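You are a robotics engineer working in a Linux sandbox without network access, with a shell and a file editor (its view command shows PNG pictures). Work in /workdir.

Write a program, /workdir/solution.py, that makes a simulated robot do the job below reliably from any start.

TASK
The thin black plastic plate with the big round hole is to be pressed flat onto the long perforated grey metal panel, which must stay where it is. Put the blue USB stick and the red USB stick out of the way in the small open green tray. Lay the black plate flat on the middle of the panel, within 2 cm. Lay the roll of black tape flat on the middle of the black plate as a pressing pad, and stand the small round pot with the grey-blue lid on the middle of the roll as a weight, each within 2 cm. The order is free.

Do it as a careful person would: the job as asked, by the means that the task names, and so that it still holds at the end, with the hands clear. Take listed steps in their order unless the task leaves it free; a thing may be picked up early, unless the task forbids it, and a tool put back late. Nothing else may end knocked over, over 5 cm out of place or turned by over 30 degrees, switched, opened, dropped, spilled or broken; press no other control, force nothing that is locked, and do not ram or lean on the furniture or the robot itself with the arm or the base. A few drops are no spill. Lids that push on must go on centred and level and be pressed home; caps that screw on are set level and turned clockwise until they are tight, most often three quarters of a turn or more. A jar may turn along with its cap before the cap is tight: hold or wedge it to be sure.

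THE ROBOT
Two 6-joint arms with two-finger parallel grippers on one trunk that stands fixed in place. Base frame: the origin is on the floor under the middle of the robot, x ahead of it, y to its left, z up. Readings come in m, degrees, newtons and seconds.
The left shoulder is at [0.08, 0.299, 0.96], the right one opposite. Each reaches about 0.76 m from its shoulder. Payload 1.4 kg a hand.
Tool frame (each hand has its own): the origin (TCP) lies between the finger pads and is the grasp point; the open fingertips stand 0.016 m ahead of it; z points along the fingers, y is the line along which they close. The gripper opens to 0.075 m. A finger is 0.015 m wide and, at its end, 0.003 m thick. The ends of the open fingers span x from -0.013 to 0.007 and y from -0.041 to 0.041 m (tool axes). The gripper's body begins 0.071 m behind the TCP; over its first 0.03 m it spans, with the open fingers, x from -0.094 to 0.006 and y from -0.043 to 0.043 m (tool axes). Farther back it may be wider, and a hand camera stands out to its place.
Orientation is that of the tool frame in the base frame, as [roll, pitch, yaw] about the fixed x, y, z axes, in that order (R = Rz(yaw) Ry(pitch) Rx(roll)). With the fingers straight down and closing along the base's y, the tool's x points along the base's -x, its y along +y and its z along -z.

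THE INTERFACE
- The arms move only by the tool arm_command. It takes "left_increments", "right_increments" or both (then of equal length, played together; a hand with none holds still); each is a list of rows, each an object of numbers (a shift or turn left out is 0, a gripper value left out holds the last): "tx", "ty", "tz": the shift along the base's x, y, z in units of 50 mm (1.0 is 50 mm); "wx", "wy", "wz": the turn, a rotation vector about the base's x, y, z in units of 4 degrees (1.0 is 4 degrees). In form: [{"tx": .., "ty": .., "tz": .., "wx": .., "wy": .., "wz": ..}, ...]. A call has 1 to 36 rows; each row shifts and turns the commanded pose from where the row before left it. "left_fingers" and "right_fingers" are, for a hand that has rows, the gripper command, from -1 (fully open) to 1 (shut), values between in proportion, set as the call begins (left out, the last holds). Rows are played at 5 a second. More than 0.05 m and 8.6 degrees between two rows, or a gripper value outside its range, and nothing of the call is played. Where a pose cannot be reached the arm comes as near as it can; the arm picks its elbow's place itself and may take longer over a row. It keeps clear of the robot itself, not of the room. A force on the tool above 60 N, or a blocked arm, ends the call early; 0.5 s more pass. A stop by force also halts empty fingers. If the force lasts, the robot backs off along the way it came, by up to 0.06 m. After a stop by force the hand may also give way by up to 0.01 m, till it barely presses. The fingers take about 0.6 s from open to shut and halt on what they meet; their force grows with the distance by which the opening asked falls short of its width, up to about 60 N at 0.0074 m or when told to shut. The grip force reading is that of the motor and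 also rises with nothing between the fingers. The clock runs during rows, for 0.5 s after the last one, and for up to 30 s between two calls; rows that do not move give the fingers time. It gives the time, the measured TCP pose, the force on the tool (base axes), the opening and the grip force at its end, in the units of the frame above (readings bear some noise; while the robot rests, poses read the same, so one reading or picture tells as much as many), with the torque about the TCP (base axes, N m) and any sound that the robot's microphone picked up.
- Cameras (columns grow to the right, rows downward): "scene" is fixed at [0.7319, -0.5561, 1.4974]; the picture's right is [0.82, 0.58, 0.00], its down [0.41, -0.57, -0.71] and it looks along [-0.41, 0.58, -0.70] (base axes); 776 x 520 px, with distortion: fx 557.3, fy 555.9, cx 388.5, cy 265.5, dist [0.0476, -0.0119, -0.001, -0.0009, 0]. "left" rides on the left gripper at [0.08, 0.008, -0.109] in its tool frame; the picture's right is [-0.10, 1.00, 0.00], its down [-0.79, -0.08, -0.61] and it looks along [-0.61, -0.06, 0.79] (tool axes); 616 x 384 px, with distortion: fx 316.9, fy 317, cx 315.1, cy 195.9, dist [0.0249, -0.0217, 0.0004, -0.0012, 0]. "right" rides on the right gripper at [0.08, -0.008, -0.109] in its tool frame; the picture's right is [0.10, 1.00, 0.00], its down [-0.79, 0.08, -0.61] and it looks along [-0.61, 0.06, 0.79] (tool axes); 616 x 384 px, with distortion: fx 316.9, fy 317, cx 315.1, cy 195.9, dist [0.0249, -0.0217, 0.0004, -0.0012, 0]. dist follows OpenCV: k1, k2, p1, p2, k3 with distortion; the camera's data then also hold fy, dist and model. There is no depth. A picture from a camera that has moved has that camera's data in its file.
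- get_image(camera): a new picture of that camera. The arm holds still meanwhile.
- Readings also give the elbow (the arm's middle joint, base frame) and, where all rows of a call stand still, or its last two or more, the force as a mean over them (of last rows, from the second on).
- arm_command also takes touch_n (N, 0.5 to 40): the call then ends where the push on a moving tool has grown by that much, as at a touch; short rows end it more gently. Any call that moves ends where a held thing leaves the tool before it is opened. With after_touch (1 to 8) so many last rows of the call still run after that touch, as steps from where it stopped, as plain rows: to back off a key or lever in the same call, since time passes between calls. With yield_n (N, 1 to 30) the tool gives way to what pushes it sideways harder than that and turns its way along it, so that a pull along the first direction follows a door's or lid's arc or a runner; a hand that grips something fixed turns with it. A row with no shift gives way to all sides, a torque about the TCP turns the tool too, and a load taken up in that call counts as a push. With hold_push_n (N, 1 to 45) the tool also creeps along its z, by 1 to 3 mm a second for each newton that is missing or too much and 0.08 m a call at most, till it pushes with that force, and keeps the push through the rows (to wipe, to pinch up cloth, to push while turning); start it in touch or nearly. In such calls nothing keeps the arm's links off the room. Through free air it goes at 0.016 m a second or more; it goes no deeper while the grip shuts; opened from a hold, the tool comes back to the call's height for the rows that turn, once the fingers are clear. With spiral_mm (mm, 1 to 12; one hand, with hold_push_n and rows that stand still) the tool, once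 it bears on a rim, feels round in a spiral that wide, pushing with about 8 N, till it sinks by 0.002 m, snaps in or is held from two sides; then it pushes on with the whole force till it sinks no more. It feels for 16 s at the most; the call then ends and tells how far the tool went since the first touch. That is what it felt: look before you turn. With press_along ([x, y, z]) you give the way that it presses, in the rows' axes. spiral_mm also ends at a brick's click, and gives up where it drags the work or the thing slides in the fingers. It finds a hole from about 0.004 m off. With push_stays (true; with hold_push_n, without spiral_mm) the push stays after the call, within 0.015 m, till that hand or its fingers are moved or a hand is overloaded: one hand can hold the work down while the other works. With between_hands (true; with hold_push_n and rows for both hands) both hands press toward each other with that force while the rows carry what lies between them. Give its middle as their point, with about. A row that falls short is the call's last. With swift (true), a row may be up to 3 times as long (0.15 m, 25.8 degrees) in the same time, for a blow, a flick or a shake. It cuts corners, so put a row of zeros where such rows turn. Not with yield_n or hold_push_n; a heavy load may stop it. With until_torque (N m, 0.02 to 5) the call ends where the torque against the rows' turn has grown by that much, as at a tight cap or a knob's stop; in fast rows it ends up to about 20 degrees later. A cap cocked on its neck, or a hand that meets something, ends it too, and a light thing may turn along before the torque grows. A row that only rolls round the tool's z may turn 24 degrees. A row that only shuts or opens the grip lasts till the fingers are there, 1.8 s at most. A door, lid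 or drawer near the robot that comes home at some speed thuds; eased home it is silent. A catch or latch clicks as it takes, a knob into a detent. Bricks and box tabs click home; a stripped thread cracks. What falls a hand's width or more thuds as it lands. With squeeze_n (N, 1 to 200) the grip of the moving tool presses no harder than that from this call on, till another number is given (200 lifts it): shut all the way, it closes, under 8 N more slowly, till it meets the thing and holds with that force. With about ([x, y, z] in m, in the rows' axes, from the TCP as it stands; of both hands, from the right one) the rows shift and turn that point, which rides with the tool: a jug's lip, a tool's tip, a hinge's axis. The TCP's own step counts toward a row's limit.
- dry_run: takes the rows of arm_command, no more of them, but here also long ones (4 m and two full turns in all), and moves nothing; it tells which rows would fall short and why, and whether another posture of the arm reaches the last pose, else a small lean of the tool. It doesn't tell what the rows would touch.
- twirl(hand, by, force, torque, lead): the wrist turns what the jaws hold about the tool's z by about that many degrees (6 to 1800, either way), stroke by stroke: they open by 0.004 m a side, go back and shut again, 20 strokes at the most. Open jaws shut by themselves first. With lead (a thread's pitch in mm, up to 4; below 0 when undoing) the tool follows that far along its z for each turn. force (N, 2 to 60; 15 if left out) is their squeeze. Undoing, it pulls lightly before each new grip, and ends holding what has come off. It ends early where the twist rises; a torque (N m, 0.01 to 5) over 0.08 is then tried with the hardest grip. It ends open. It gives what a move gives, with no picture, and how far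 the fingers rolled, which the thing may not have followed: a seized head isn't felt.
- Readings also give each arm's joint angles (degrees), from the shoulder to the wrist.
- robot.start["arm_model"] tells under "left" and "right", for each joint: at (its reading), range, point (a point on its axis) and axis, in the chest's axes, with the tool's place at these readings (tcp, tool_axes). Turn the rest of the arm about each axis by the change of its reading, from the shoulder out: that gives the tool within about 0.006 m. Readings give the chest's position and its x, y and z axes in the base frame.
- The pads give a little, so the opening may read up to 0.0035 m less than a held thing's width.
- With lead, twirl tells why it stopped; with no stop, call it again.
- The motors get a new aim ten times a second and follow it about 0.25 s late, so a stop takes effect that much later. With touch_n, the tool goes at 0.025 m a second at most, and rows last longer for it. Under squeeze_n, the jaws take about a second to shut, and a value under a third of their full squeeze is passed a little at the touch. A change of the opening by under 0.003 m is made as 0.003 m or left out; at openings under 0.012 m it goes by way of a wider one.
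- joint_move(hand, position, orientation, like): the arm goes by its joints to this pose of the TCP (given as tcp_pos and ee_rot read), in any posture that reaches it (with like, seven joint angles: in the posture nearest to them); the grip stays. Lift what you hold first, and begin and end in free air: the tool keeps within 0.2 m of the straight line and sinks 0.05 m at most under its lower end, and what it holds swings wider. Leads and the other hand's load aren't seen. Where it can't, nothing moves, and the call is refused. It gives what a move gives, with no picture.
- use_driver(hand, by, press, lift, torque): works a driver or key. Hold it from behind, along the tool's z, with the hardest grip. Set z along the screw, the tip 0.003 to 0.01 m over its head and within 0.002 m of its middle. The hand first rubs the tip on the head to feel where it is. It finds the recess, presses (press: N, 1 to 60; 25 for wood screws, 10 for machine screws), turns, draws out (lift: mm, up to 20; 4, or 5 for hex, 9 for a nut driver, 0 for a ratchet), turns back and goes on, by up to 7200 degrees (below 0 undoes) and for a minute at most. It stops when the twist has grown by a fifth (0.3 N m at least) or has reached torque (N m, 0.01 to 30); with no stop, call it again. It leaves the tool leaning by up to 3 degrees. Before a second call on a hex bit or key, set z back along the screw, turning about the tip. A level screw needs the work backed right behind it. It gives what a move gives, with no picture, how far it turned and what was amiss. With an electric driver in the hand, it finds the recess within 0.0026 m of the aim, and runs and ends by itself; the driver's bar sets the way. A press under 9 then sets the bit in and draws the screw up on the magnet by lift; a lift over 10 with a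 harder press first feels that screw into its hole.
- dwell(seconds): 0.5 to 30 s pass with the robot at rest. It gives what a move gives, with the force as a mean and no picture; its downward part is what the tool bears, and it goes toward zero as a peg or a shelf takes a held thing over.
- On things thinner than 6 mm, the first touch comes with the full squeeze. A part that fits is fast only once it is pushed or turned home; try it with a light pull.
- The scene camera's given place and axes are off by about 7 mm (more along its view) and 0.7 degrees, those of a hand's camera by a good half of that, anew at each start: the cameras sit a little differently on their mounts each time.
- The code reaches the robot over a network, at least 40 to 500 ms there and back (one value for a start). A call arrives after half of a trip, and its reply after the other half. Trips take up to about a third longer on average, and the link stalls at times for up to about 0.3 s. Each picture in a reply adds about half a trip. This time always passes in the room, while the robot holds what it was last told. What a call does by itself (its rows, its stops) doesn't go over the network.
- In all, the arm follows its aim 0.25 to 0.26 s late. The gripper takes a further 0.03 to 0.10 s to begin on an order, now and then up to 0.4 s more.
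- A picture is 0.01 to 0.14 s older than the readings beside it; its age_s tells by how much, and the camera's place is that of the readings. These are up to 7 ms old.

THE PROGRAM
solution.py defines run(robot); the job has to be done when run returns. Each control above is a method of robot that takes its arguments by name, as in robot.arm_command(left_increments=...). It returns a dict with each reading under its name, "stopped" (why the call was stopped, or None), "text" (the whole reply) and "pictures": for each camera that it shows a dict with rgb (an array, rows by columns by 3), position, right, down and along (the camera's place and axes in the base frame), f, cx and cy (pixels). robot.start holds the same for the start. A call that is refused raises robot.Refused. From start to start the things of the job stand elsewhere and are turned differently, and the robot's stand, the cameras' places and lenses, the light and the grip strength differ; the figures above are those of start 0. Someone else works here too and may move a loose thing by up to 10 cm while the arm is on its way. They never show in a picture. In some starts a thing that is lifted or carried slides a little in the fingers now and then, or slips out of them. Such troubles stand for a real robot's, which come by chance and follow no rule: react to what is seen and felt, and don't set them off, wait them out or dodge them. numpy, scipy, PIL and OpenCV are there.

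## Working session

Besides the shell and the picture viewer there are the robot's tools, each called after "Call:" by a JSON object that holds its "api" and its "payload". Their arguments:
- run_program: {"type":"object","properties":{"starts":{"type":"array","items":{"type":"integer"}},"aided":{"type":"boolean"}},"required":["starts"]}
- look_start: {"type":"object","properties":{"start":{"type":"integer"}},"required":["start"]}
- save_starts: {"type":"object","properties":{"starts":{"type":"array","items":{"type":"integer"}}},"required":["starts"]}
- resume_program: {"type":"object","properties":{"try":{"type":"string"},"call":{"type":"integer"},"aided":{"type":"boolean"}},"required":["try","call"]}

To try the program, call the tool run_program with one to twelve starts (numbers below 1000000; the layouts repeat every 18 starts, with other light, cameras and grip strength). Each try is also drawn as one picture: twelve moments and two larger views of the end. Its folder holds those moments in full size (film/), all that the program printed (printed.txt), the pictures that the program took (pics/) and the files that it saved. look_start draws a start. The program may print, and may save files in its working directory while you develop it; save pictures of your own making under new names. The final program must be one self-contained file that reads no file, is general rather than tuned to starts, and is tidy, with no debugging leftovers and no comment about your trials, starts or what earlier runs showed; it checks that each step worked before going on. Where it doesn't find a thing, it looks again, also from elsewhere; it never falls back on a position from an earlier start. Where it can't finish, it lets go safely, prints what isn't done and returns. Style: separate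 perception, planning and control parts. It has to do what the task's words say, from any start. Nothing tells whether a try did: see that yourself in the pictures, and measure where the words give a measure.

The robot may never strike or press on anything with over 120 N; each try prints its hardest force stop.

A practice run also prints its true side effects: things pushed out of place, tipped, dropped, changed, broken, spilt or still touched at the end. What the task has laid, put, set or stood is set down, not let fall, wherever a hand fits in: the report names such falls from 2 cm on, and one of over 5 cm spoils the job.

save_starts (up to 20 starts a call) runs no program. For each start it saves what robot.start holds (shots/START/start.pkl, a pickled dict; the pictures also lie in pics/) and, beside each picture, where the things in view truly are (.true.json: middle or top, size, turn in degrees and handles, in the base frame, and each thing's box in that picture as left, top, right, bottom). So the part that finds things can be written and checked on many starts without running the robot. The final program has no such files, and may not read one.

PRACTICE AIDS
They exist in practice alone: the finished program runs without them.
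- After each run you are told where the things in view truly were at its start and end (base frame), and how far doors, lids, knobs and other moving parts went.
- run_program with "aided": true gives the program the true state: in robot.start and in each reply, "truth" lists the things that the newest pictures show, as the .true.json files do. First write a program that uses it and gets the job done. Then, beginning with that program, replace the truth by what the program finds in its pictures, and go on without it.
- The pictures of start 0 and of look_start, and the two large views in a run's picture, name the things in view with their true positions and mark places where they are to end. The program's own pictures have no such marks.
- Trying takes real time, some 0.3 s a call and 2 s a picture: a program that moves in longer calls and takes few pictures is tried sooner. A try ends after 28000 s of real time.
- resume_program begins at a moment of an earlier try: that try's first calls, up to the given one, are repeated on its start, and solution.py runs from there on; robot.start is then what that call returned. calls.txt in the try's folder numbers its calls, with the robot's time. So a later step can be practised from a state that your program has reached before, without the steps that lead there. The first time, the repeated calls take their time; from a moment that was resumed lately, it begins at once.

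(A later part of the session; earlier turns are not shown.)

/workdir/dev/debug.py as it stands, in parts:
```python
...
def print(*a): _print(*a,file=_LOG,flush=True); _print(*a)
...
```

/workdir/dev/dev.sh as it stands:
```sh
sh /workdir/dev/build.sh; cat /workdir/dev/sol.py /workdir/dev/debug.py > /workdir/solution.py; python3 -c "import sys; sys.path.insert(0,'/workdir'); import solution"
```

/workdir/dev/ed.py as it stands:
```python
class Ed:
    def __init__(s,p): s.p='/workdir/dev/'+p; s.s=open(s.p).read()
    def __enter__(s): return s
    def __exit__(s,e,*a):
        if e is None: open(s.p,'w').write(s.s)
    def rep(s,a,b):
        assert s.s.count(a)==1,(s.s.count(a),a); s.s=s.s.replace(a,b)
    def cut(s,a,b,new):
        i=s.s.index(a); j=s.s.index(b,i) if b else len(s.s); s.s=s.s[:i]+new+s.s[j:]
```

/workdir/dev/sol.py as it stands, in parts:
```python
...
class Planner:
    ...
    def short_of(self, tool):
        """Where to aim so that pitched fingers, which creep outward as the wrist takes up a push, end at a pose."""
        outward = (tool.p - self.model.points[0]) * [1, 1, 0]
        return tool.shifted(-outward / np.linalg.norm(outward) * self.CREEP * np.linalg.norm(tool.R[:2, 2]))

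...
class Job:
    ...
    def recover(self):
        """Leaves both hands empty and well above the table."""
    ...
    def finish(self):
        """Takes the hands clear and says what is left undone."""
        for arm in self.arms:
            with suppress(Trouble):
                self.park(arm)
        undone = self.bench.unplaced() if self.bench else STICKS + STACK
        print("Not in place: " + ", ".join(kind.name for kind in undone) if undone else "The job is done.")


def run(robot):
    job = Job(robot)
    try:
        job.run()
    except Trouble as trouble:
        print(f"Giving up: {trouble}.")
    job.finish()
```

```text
truly, parts that move: laptop lid turns from 0 (shut) to 125 (open) degrees: -0 at the start, -0 to -0 on the way, -0 at the end; top middle drawer unit drawer slides from 0 (shut) to 455 (open) mm: 0 at the start, 0 to 0 on the way, 0 at the end; middle middle drawer unit drawer slides from 0 (shut) to 455 (open) mm: 0 at the start, 0 to 0 on the way, 0 at the end
Traceback (most recent call last):
  File "solution.py", line 1781, in run
    try: _run(_Proxy(robot))
         ~~~~^^^^^^^^^^^^^^^
  File "solution.py", line 1690, in run
    job.run()
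    ~~~~~~~^^
  File "solution.py", line 1376, in run
    self.work_on(pending[0])
    ~~~~~~~~~~~~^^^^^^^^^^^^
  File "solution.py", line 1640, in work_on
    miss = self.put_down(arm)
  File "solution.py", line 1620, in put_down
    self.look_at_base(arm)
    ~~~~~~~~~~~~~~~~~^^^^^
  File "solution.py", line 1595, in look_at_base
    goal, tool = self.choose_release(arm)
                 ~~~~~~~~~~~~~~~~~~~^^^^^
  File "solution.py", line 1726, in g
    r=f(self,*a,**k)
  File "solution.py", line 1590, in choose_release
    return goal, planner.short_of(tool, arm.held.hold)
                 ~~~~~~~~~~~~~~~~^^^^^^^^^^^^^^^^^^^^^
TypeError: Planner.short_of() takes 2 positional arguments but 3 were given

start 36: the program crashed; ended at 125 s after 57 calls; force stops 0; side effects: stick is still touched; picture: runs/015_start36/film.png
truly, at the start (base frame, m): usb stick middle [0.517, 0.194, 0.728], turned 90.0 degrees; green sorting tray top [0.589, 0.445, 0.723], turned -133.0 degrees; usb stick middle [0.426, 0.234, 0.728], turned 90.0 degrees; black fan cover middle [0.362, 0.401, 0.723], turned 90.0 degrees; keyboard backing plate middle [0.45, 0.083, 0.722], turned 90.0 degrees; insulating tape middle [0.359, -0.243, 0.731], turned -26.0 degrees; thermal paste pot middle [0.458, -0.286, 0.734], turned 90.0 degrees; broken white clip middle [0.444, -0.041, 0.725], turned 100.0 degrees; paste spreader middle [0.415, 0.524, 0.724], turned 165.0 degrees; paste pot lid middle [0.458, -0.286, 0.748], turned 90.0 degrees; green sorting tray middle [0.589, 0.445, 0.736], turned -133.0 degrees
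truly, at the end (base frame, m): usb stick middle [0.517, 0.194, 0.728], turned 90.0 degrees; green sorting tray top [0.589, 0.445, 0.723], turned -133.0 degrees; usb stick middle [0.423, 0.234, 0.728], turned 90.0 degrees; black fan cover middle [0.362, 0.401, 0.723], turned 90.0 degrees; keyboard backing plate middle [0.45, 0.083, 0.722], turned 90.0 degrees; insulating tape middle [0.359, -0.243, 0.731], turned -26.0 degrees; thermal paste pot middle [0.458, -0.286, 0.734], turned 90.0 degrees; green sorting tray middle [0.589, 0.445, 0.736], turned -133.0 degrees; top middle drawer unit drawer middle [0.559, 0.159, 0.505], slid to 0.0 (shut 0.0, open 0.455); paste pot lid middle [0.458, -0.286, 0.748], turned 90.0 degrees; paste spreader middle [0.415, 0.524, 0.724], turned 165.0 degrees; laptop lid middle [0.787, 0.159, 0.74], turned to -0.0 degrees (shut 0.0, open 125.0); black laptop middle [0.787, 0.159, 0.728], turned 87.0 degrees; black brush middle [0.416, 0.634, 0.728], turned 172.0 degrees; power jack lead middle [0.709, -0.342, 0.917]; middle middle drawer unit drawer middle [0.555, 0.159, 0.349], slid to 0.0 (shut 0.0, open 0.455)
truly, parts that move: laptop lid turns from 0 (shut) to 125 (open) degrees: -0 at the start, -0 to -0 on the way, -0 at the end; top middle drawer unit drawer slides from 0 (shut) to 455 (open) mm: 0 at the start, 0 to 0 on the way, 0 at the end; alcohol spray trigger turns from 0 (shut) to 20 (open) degrees: -0 at the start, -0 to -0 on the way, -0 at the end; middle middle drawer unit drawer slides from 0 (shut) to 455 (open) mm: 0 at the start, 0 to 0 on the way, 0 at the end
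Traceback (most recent call last):
  File "solution.py", line 1781, in run
    try: _run(_Proxy(robot))
         ~~~~^^^^^^^^^^^^^^^
  File "solution.py", line 1690, in run
    job.run()
    ~~~~~~~^^
  File "solution.py", line 1376, in run
    self.work_on(pending[0])
    ~~~~~~~~~~~~^^^^^^^^^^^^
  File "solution.py", line 1640, in work_on
    miss = self.put_down(arm)
  File "solution.py", line 1620, in put_down
    self.look_at_base(arm)
    ~~~~~~~~~~~~~~~~~^^^^^
  File "solution.py", line 1595, in look_at_base
    goal, tool = self.choose_release(arm)
                 ~~~~~~~~~~~~~~~~~~~^^^^^
  File "solution.py", line 1726, in g
    r=f(self,*a,**k)
  File "solution.py", line 1590, in choose_release
    return goal, planner.short_of(tool, arm.held.hold)
                 ~~~~~~~~~~~~~~~~^^^^^^^^^^^^^^^^^^^^^
TypeError: Planner.short_of() takes 2 positional arguments but 3 were given

start 37: the program crashed; ended at 121 s after 51 calls; force stops 0; side effects: stick is still touched; picture: runs/015_start37/film.png
truly, at the start (base frame, m): usb stick middle [0.503, 0.108, 0.718], turned 86.0 degrees; green sorting tray top [0.597, 0.351, 0.714], turned 130.0 degrees; usb stick middle [0.415, 0.154, 0.719], turned 86.0 degrees; black fan cover middle [0.428, 0.329, 0.714], turned 86.0 degrees; keyboard backing plate middle [0.428, 0.003, 0.713], turned 86.0 degrees; insulating tape middle [0.464, -0.252, 0.722], turned 111.0 degrees; thermal paste pot middle [0.41, -0.366, 0.725], turned 86.0 degrees; paste spreader middle [0.425, 0.444, 0.715], turned 161.0 degrees; green sorting tray middle [0.597, 0.351, 0.727], turned 130.0 degrees; black brush middle [0.434, 0.554, 0.719], turned 168.0 degrees; paste pot lid middle [0.41, -0.366, 0.739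], turned 86.0 degrees; alcohol spray trigger middle [0.612, 0.552, 0.892], turned to -0.0 degrees (shut 0.0, open 20.0); alcohol spray middle [0.642, 0.55, 0.825], turned -4.0 degrees; white connector middle [0.61, -0.367, 0.91], turned 157.0 degrees
truly, at the end (base frame, m): usb stick middle [0.504, 0.108, 0.718], turned 86.0 degrees; green sorting tray top [0.597, 0.351, 0.714], turned 130.0 degrees; usb stick middle [0.412, 0.154, 0.719], turned 88.0 degrees; black fan cover middle [0.428, 0.329, 0.714], turned 86.0 degrees; keyboard backing plate middle [0.429, 0.003, 0.713], turned 86.0 degrees; insulating tape middle [0.464, -0.252, 0.722], turned 111.0 degrees; thermal paste pot middle [0.41, -0.366, 0.725], turned 86.0 degrees; paste pot lid middle [0.41, -0.366, 0.739], turned 86.0 degrees; green sorting tray middle [0.597, 0.351, 0.727], turned 130.0 degrees; broken white clip middle [0.414, -0.121, 0.716], turned 96.0 degrees; top middle drawer unit drawer middle [0.543, 0.071, 0.495], slid to 0.0 (shut 0.0, open 0.455); paste spreader middle [0.425, 0.444, 0.715], turned 161.0 degrees; white connector middle [0.61, -0.367, 0.91], turned 157.0 degrees; laptop lid middle [0.77, 0.054, 0.731], turned to -0.0 degrees (shut 0.0, open 125.0); black laptop middle [0.77, 0.054, 0.719], turned 83.0 degrees; power jack lead middle [0.654, -0.441, 0.908]
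truly, parts that move: alcohol spray trigger turns from 0 (shut) to 20 (open) degrees: -0 at the start, -0 to -0 on the way, -0 at the end; laptop lid turns from 0 (shut) to 125 (open) degrees: -0 at the start, -0 to -0 on the way, -0 at the end; top middle drawer unit drawer slides from 0 (shut) to 455 (open) mm: 0 at the start, 0 to 0 on the way, 0 at the end
Traceback (most recent call last):
  File "solution.py", line 1781, in run
    try: _run(_Proxy(robot))
         ~~~~^^^^^^^^^^^^^^^
  File "solution.py", line 1690, in run
    job.run()
    ~~~~~~~^^
  File "solution.py", line 1376, in run
    self.work_on(pending[0])
    ~~~~~~~~~~~~^^^^^^^^^^^^
  File "solution.py", line 1640, in work_on
    miss = self.put_down(arm)
  File "solution.py", line 1620, in put_down
    self.look_at_base(arm)
    ~~~~~~~~~~~~~~~~~^^^^^
  File "solution.py", line 1595, in look_at_base
    goal, tool = self.choose_release(arm)
                 ~~~~~~~~~~~~~~~~~~~^^^^^
  File "solution.py", line 1726, in g
    r=f(self,*a,**k)
  File "solution.py", line 1590, in choose_release
    return goal, planner.short_of(tool, arm.held.hold)
                 ~~~~~~~~~~~~~~~~^^^^^^^^^^^^^^^^^^^^^
TypeError: Planner.short_of() takes 2 positional arguments but 3 were given

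start 38: the program crashed; ended at 124 s after 49 calls; force stops 0; side effects: stick is still touched; picture: runs/015_start38/film.png
truly, at the start (base frame, m): usb stick middle [0.53, 0.146, 0.717], turned 85.0 degrees; green sorting tray top [0.673, 0.295, 0.712], turned -125.0 degrees; usb stick middle [0.443, 0.193, 0.717], turned 85.0 degrees; black fan cover middle [0.437, 0.394, 0.712], turned 85.0 degrees; keyboard backing plate middle [0.453, 0.042, 0.711], turned 85.0 degrees; insulating tape middle [0.519, -0.21, 0.72], turned 172.0 degrees; thermal paste pot middle [0.428, -0.327, 0.723], turned 85.0 degrees; broken white clip middle [0.437, -0.082, 0.714], turned 95.0 degrees; paste spreader middle [0.458, 0.483, 0.713], turned 160.0 degrees; paste pot lid middle [0.428, -0.327, 0.737], turned 85.0 degrees; green sorting tray middle [0.673, 0.295, 0.725], turned -125.0 degrees; black brush middle [0.469, 0.593, 0.717], turned 167.0 degrees; white connector middle [0.678, -0.343, 0.909], turned 175.0 degrees; alcohol spray trigger middle [0.647, 0.587, 0.891], turned to -0.0 degrees (shut 0.0, open 20.0)
truly, at the end (base frame, m): usb stick middle [0.53, 0.146, 0.717], turned 85.0 degrees; green sorting tray top [0.673, 0.295, 0.712], turned -125.0 degrees; usb stick middle [0.448, 0.193, 0.717], turned 85.0 degrees; black fan cover middle [0.437, 0.394, 0.712], turned 85.0 degrees; keyboard backing plate middle [0.453, 0.042, 0.711], turned 85.0 degrees; insulating tape middle [0.519, -0.21, 0.72], turned 172.0 degrees; thermal paste pot middle [0.428, -0.327, 0.723], turned 85.0 degrees; green sorting tray middle [0.673, 0.295, 0.725], turned -125.0 degrees; top middle drawer unit drawer middle [0.569, 0.107, 0.494], slid to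 0.0 (shut 0.0, open 0.455); paste pot lid middle [0.428, -0.327, 0.737], turned 85.0 degrees; laptop lid middle [0.795, 0.086, 0.729], turned to -0.0 degrees (shut 0.0, open 125.0); black laptop middle [0.795, 0.086, 0.718], turned 82.0 degrees; white connector middle [0.678, -0.343, 0.909], turned 175.0 degrees; black brush middle [0.469, 0.593, 0.717], turned 167.0 degrees; middle middle drawer unit drawer middle [0.565, 0.108, 0.339], slid to 0.0 (shut 0.0, open 0.455); purple lid middle [0.673, -0.54, 0.879], turned 82.0 degrees
truly, parts that move: alcohol spray trigger turns from 0 (shut) to 20 (open) degrees: -0 at the start, -0 to -0 on the way, -0 at the end; laptop lid turns from 0 (shut) to 125 (open) degrees: -0 at the start, -0 to -0 on the way, -0 at the end; top middle drawer unit drawer slides from 0 (shut) to 455 (open) mm: 0 at the start, 0 to 0 on the way, 0 at the end; middle middle drawer unit drawer slides from 0 (shut) to 455 (open) mm: 0 at the start, 0 to 0 on the way, 0 at the end
Traceback (most recent call last):
  File "solution.py", line 1781, in run
    try: _run(_Proxy(robot))
         ~~~~^^^^^^^^^^^^^^^
  File "solution.py", line 1690, in run
    job.run()
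    ~~~~~~~^^
  File "solution.py", line 1376, in run
    self.work_on(pending[0])
    ~~~~~~~~~~~~^^^^^^^^^^^^
  File "solution.py", line 1640, in work_on
    miss = self.put_down(arm)
  File "solution.py", line 1620, in put_down
    self.look_at_base(arm)
    ~~~~~~~~~~~~~~~~~^^^^^
  File "solution.py", line 1595, in look_at_base
    goal, tool = self.choose_release(arm)
                 ~~~~~~~~~~~~~~~~~~~^^^^^
  File "solution.py", line 1726, in g
    r=f(self,*a,**k)
  File "solution.py", line 1590, in choose_release
    return goal, planner.short_of(tool, arm.held.hold)
                 ~~~~~~~~~~~~~~~~^^^^^^^^^^^^^^^^^^^^^
TypeError: Planner.short_of() takes 2 positional arguments but 3 were given

start 39: the program crashed; ended at 110 s after 48 calls; force stops 0; side effects: stick is still touched; picture: runs/015_start39/film.png
truly, at the start (base frame, m): usb stick middle [0.528, 0.144, 0.734], turned 90.0 degrees; green sorting tray top [0.666, 0.38, 0.729], turned 108.0 degrees; usb stick middle [0.437, 0.185, 0.734], turned 89.0 degrees; black fan cover middle [0.479, 0.326, 0.73], turned 89.0 degrees; keyboard backing plate middle [0.459, 0.034, 0.729], turned 89.0 degrees; insulating tape middle [0.486, -0.188, 0.737], turned -129.0 degrees; thermal paste pot middle [0.462, -0.336, 0.741], turned 89.0 degrees; broken white clip middle [0.452, -0.09, 0.731], turned 100.0 degrees; paste spreader middle [0.43, 0.475, 0.731], turned 164.0 degrees; paste pot lid middle [0.462, -0.336, 0.754], turned 89.0 degrees; black brush middle [0.433, 0.585, 0.735], turned 171.0 degrees; green sorting tray middle [0.666, 0.38, 0.743], turned 108.0 degrees
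truly, at the end (base frame, m): usb stick middle [0.528, 0.143, 0.734], turned 90.0 degrees; green sorting tray top [0.666, 0.38, 0.729], turned 108.0 degrees; usb stick middle [0.439, 0.185, 0.735], turned 90.0 degrees; black fan cover middle [0.479, 0.326, 0.73], turned 89.0 degrees; keyboard backing plate middle [0.459, 0.034, 0.729], turned 89.0 degrees; insulating tape middle [0.486, -0.188, 0.737], turned -129.0 degrees; thermal paste pot middle [0.462, -0.336, 0.741], turned 89.0 degrees; top middle drawer unit drawer middle [0.569, 0.108, 0.511], slid to 0.0 (shut 0.0, open 0.455); paste spreader middle [0.43, 0.475, 0.731], turned 164.0 degrees; paste pot lid middle [0.462, -0.336, 0.754], turned 89.0 degrees; green sorting tray middle [0.666, 0.38, 0.743], turned 108.0 degrees; laptop lid middle [0.797, 0.105, 0.747], turned to -0.0 degrees (shut 0.0, open 125.0); black laptop middle [0.797, 0.105, 0.735], turned 87.0 degrees; black brush middle [0.433, 0.585, 0.735], turned 171.0 degrees; power jack lead middle [0.69, -0.395, 0.924]; middle middle drawer unit drawer middle [0.565, 0.108, 0.356], slid to 0.0 (shut 0.0, open 0.455)
truly, parts that move: laptop lid turns from 0 (shut) to 125 (open) degrees: -0 at the start, -0 to -0 on the way, -0 at the end; top middle drawer unit drawer slides from 0 (shut) to 455 (open) mm: 0 at the start, 0 to 0 on the way, 0 at the end; alcohol spray trigger turns from 0 (shut) to 20 (open) degrees: -0 at the start, -0 to -0 on the way, -0 at the end; middle middle drawer unit drawer slides from 0 (shut) to 455 (open) mm: 0 at the start, 0 to 0 on the way, 0 at the end
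Traceback (most recent call last):
  File "solution.py", line 1781, in run
    try: _run(_Proxy(robot))
         ~~~~^^^^^^^^^^^^^^^
  File "solution.py", line 1690, in run
    job.run()
    ~~~~~~~^^
  File "solution.py", line 1376, in run
    self.work_on(pending[0])
    ~~~~~~~~~~~~^^^^^^^^^^^^
  File "solution.py", line 1640, in work_on
    miss = self.put_down(arm)
  File "solution.py", line 1620, in put_down
    self.look_at_base(arm)
    ~~~~~~~~~~~~~~~~~^^^^^
  File "solution.py", line 1595, in look_at_base
    goal, tool = self.choose_release(arm)
                 ~~~~~~~~~~~~~~~~~~~^^^^^
  File "solution.py", line 1726, in g
    r=f(self,*a,**k)
  File "solution.py", line 1590, in choose_release
    return goal, planner.short_of(tool, arm.held.hold)
                 ~~~~~~~~~~~~~~~~^^^^^^^^^^^^^^^^^^^^^
TypeError: Planner.short_of() takes 2 positional arguments but 3 were given

start 40: the program crashed; ended at 116 s after 52 calls; force stops 0; side effects: stick is still touched; picture: runs/015_start40/film.png
truly, at the start (base frame, m): usb stick middle [0.545, 0.184, 0.73], turned 94.0 degrees; green sorting tray top [0.595, 0.37, 0.725], turned 4.0 degrees; usb stick middle [0.451, 0.217, 0.73], turned 94.0 degrees; black fan cover middle [0.412, 0.329, 0.725], turned 94.0 degrees; keyboard backing plate middle [0.486, 0.068, 0.724], turned 94.0 degrees; insulating tape middle [0.436, -0.188, 0.733], turned -43.0 degrees; thermal paste pot middle [0.52, -0.3, 0.736], turned 94.0 degrees; paste spreader middle [0.419, 0.505, 0.726], turned 169.0 degrees; green sorting tray middle [0.595, 0.37, 0.738], turned 4.0 degrees; paste pot lid middle [0.52, -0.3, 0.75], turned 94.0 degrees; black brush middle [0.412, 0.615, 0.73], turned 176.0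 degrees
truly, at the end (base frame, m): usb stick middle [0.545, 0.184, 0.73], turned 94.0 degrees; green sorting tray top [0.595, 0.37, 0.725], turned 4.0 degrees; usb stick middle [0.453, 0.217, 0.73], turned 94.0 degrees; black fan cover middle [0.412, 0.329, 0.725], turned 94.0 degrees; keyboard backing plate middle [0.486, 0.068, 0.724], turned 94.0 degrees; insulating tape middle [0.436, -0.188, 0.733], turned -43.0 degrees; thermal paste pot middle [0.52, -0.3, 0.736], turned 94.0 degrees; green sorting tray middle [0.595, 0.37, 0.738], turned 4.0 degrees; broken white clip middle [0.489, -0.056, 0.727], turned 105.0 degrees; top middle drawer unit drawer middle [0.589, 0.152, 0.506], slid to 0.0 (shut 0.0, open 0.455); paste spreader middle [0.419, 0.505, 0.726], turned 169.0 degrees; paste pot lid middle [0.52, -0.3, 0.75], turned 94.0 degrees; laptop lid middle [0.816, 0.168, 0.742], turned to -0.0 degrees (shut 0.0, open 125.0); black laptop middle [0.816, 0.168, 0.73], turned 92.0 degrees; black brush middle [0.412, 0.615, 0.73], turned 176.0 degrees; middle middle drawer unit drawer middle [0.585, 0.152, 0.351], slid to 0.0 (shut 0.0, open 0.455)
truly, parts that move: top middle drawer unit drawer slides from 0 (shut) to 455 (open) mm: 0 at the start, 0 to 0 on the way, 0 at the end; laptop lid turns from 0 (shut) to 125 (open) degrees: -0 at the start, -0 to -0 on the way, -0 at the end; alcohol spray trigger turns from 0 (shut) to 20 (open) degrees: -0 at the start, -0 to -0 on the way, -0 at the end; middle middle drawer unit drawer slides from 0 (shut) to 455 (open) mm: 0 at the start, 0 to 0 on the way, 0 at the end
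Traceback (most recent call last):
  File "solution.py", line 1781, in run
    try: _run(_Proxy(robot))
         ~~~~^^^^^^^^^^^^^^^
  File "solution.py", line 1690, in run
    job.run()
    ~~~~~~~^^
  File "solution.py", line 1376, in run
    self.work_on(pending[0])
    ~~~~~~~~~~~~^^^^^^^^^^^^
  File "solution.py", line 1640, in work_on
    miss = self.put_down(arm)
  File "solution.py", line 1620, in put_down
    self.look_at_base(arm)
    ~~~~~~~~~~~~~~~~~^^^^^
  File "solution.py", line 1595, in look_at_base
    goal, tool = self.choose_release(arm)
                 ~~~~~~~~~~~~~~~~~~~^^^^^
  File "solution.py", line 1726, in g
    r=f(self,*a,**k)
  File "solution.py", line 1590, in choose_release
    return goal, planner.short_of(tool, arm.held.hold)
                 ~~~~~~~~~~~~~~~~^^^^^^^^^^^^^^^^^^^^^
TypeError: Planner.short_of() takes 2 positional arguments but 3 were given
```

```bash
cd /workdir/dev; python3 - <<'EOF'
from ed import Ed
with Ed('src/80_job.py') as e:
    e.rep("planner.short_of(tool, arm.held.hold)","planner.short_of(tool)")
    e.rep('''        print(f"Giving up: {trouble}.")
    job.finish()''','''        print(f"Giving up: {trouble}.")
    finally:
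        job.finish()''')
    e.rep('''        """Takes the hands clear and says what is left undone."""
''','''        """Takes the hands clear and says what is left undone."""
        if self.bench:
            self.recover()
''')
EOF
sh dev.sh; python3 -m pyflakes sol.py; python3 -m pylint --version; python3 -m mypy --version
```

```text
python3.13: No module named pyflakes
python3.13: No module named pylint
python3.13: No module named mypy
```

Call:
{"api": "run_program", "payload": {"starts": [29], "aided": true}}

```text
start 29: the program ran to its end; ended at 333 s after 198 calls; force stops 0; side effects: none; picture: runs/016_start29/film.png
truly, at the start (base frame, m): usb stick middle [0.497, 0.231, 0.732], turned 94.0 degrees; green sorting tray top [0.529, 0.42, 0.727], turned -173.0 degrees; usb stick middle [0.404, 0.265, 0.732], turned 94.0 degrees; black fan cover middle [0.321, 0.402, 0.728], turned 94.0 degrees; keyboard backing plate middle [0.438, 0.117, 0.727], turned 94.0 degrees; insulating tape middle [0.478, -0.127, 0.735], turned -133.0 degrees; thermal paste pot middle [0.47, -0.252, 0.739], turned 94.0 degrees; broken white clip middle [0.441, -0.008, 0.729], turned 104.0 degrees; green sorting tray middle [0.529, 0.42, 0.741], turned -173.0 degrees; paste spreader middle [0.374, 0.554, 0.729], turned 169.0 degrees; paste pot lid middle [0.47, -0.252, 0.752], turned 94.0 degrees; black brush middle [0.367, 0.663, 0.733], turned 176.0 degrees; alcohol spray trigger middle [0.544, 0.686, 0.906], turned to -0.0 degrees (shut 0.0, open 20.0)
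truly, at the end (base frame, m): usb stick middle [0.542, 0.414, 0.734], turned -156.0 degrees; green sorting tray top [0.529, 0.42, 0.727], turned -173.0 degrees; usb stick middle [0.511, 0.42, 0.734], turned -132.0 degrees; black fan cover middle [0.438, 0.113, 0.73], turned 95.0 degrees; keyboard backing plate middle [0.438, 0.116, 0.727], turned 94.0 degrees; insulating tape middle [0.442, 0.119, 0.741], turned -79.0 degrees; thermal paste pot middle [0.443, 0.118, 0.764], turned 114.0 degrees; paste pot lid middle [0.443, 0.118, 0.777], turned 114.0 degrees; green sorting tray middle [0.529, 0.42, 0.741], turned -173.0 degrees; paste spreader middle [0.374, 0.554, 0.729], turned 169.0 degrees; white connector middle [0.685, -0.224, 0.924], turned 169.0 degrees; power jack lead middle [0.733, -0.292, 0.922]
truly, parts that move: alcohol spray trigger turns from 0 (shut) to 20 (open) degrees: -0 at the start, -0 to -0 on the way, -0 at the end; laptop lid turns from 0 (shut) to 125 (open) degrees: -0 at the start, -0 to -0 on the way, -0 at the end; top middle drawer unit drawer slides from 0 (shut) to 455 (open) mm: 0 at the start, 0 to 0 on the way, 0 at the end; bench scale tare button slides from 0 (shut) to 2 (open) mm: -0 at the start, -0 to -0 on the way, -0 at the end; middle middle drawer unit drawer slides from 0 (shut) to 455 (open) mm: 0 at the start, 0 to 0 on the way, 0 at the end
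The red USB stick is in its place.
The blue USB stick is in its place.
The black plate is in its place.
The tape roll is in its place.
The pot is in its place.
The job is done.
```

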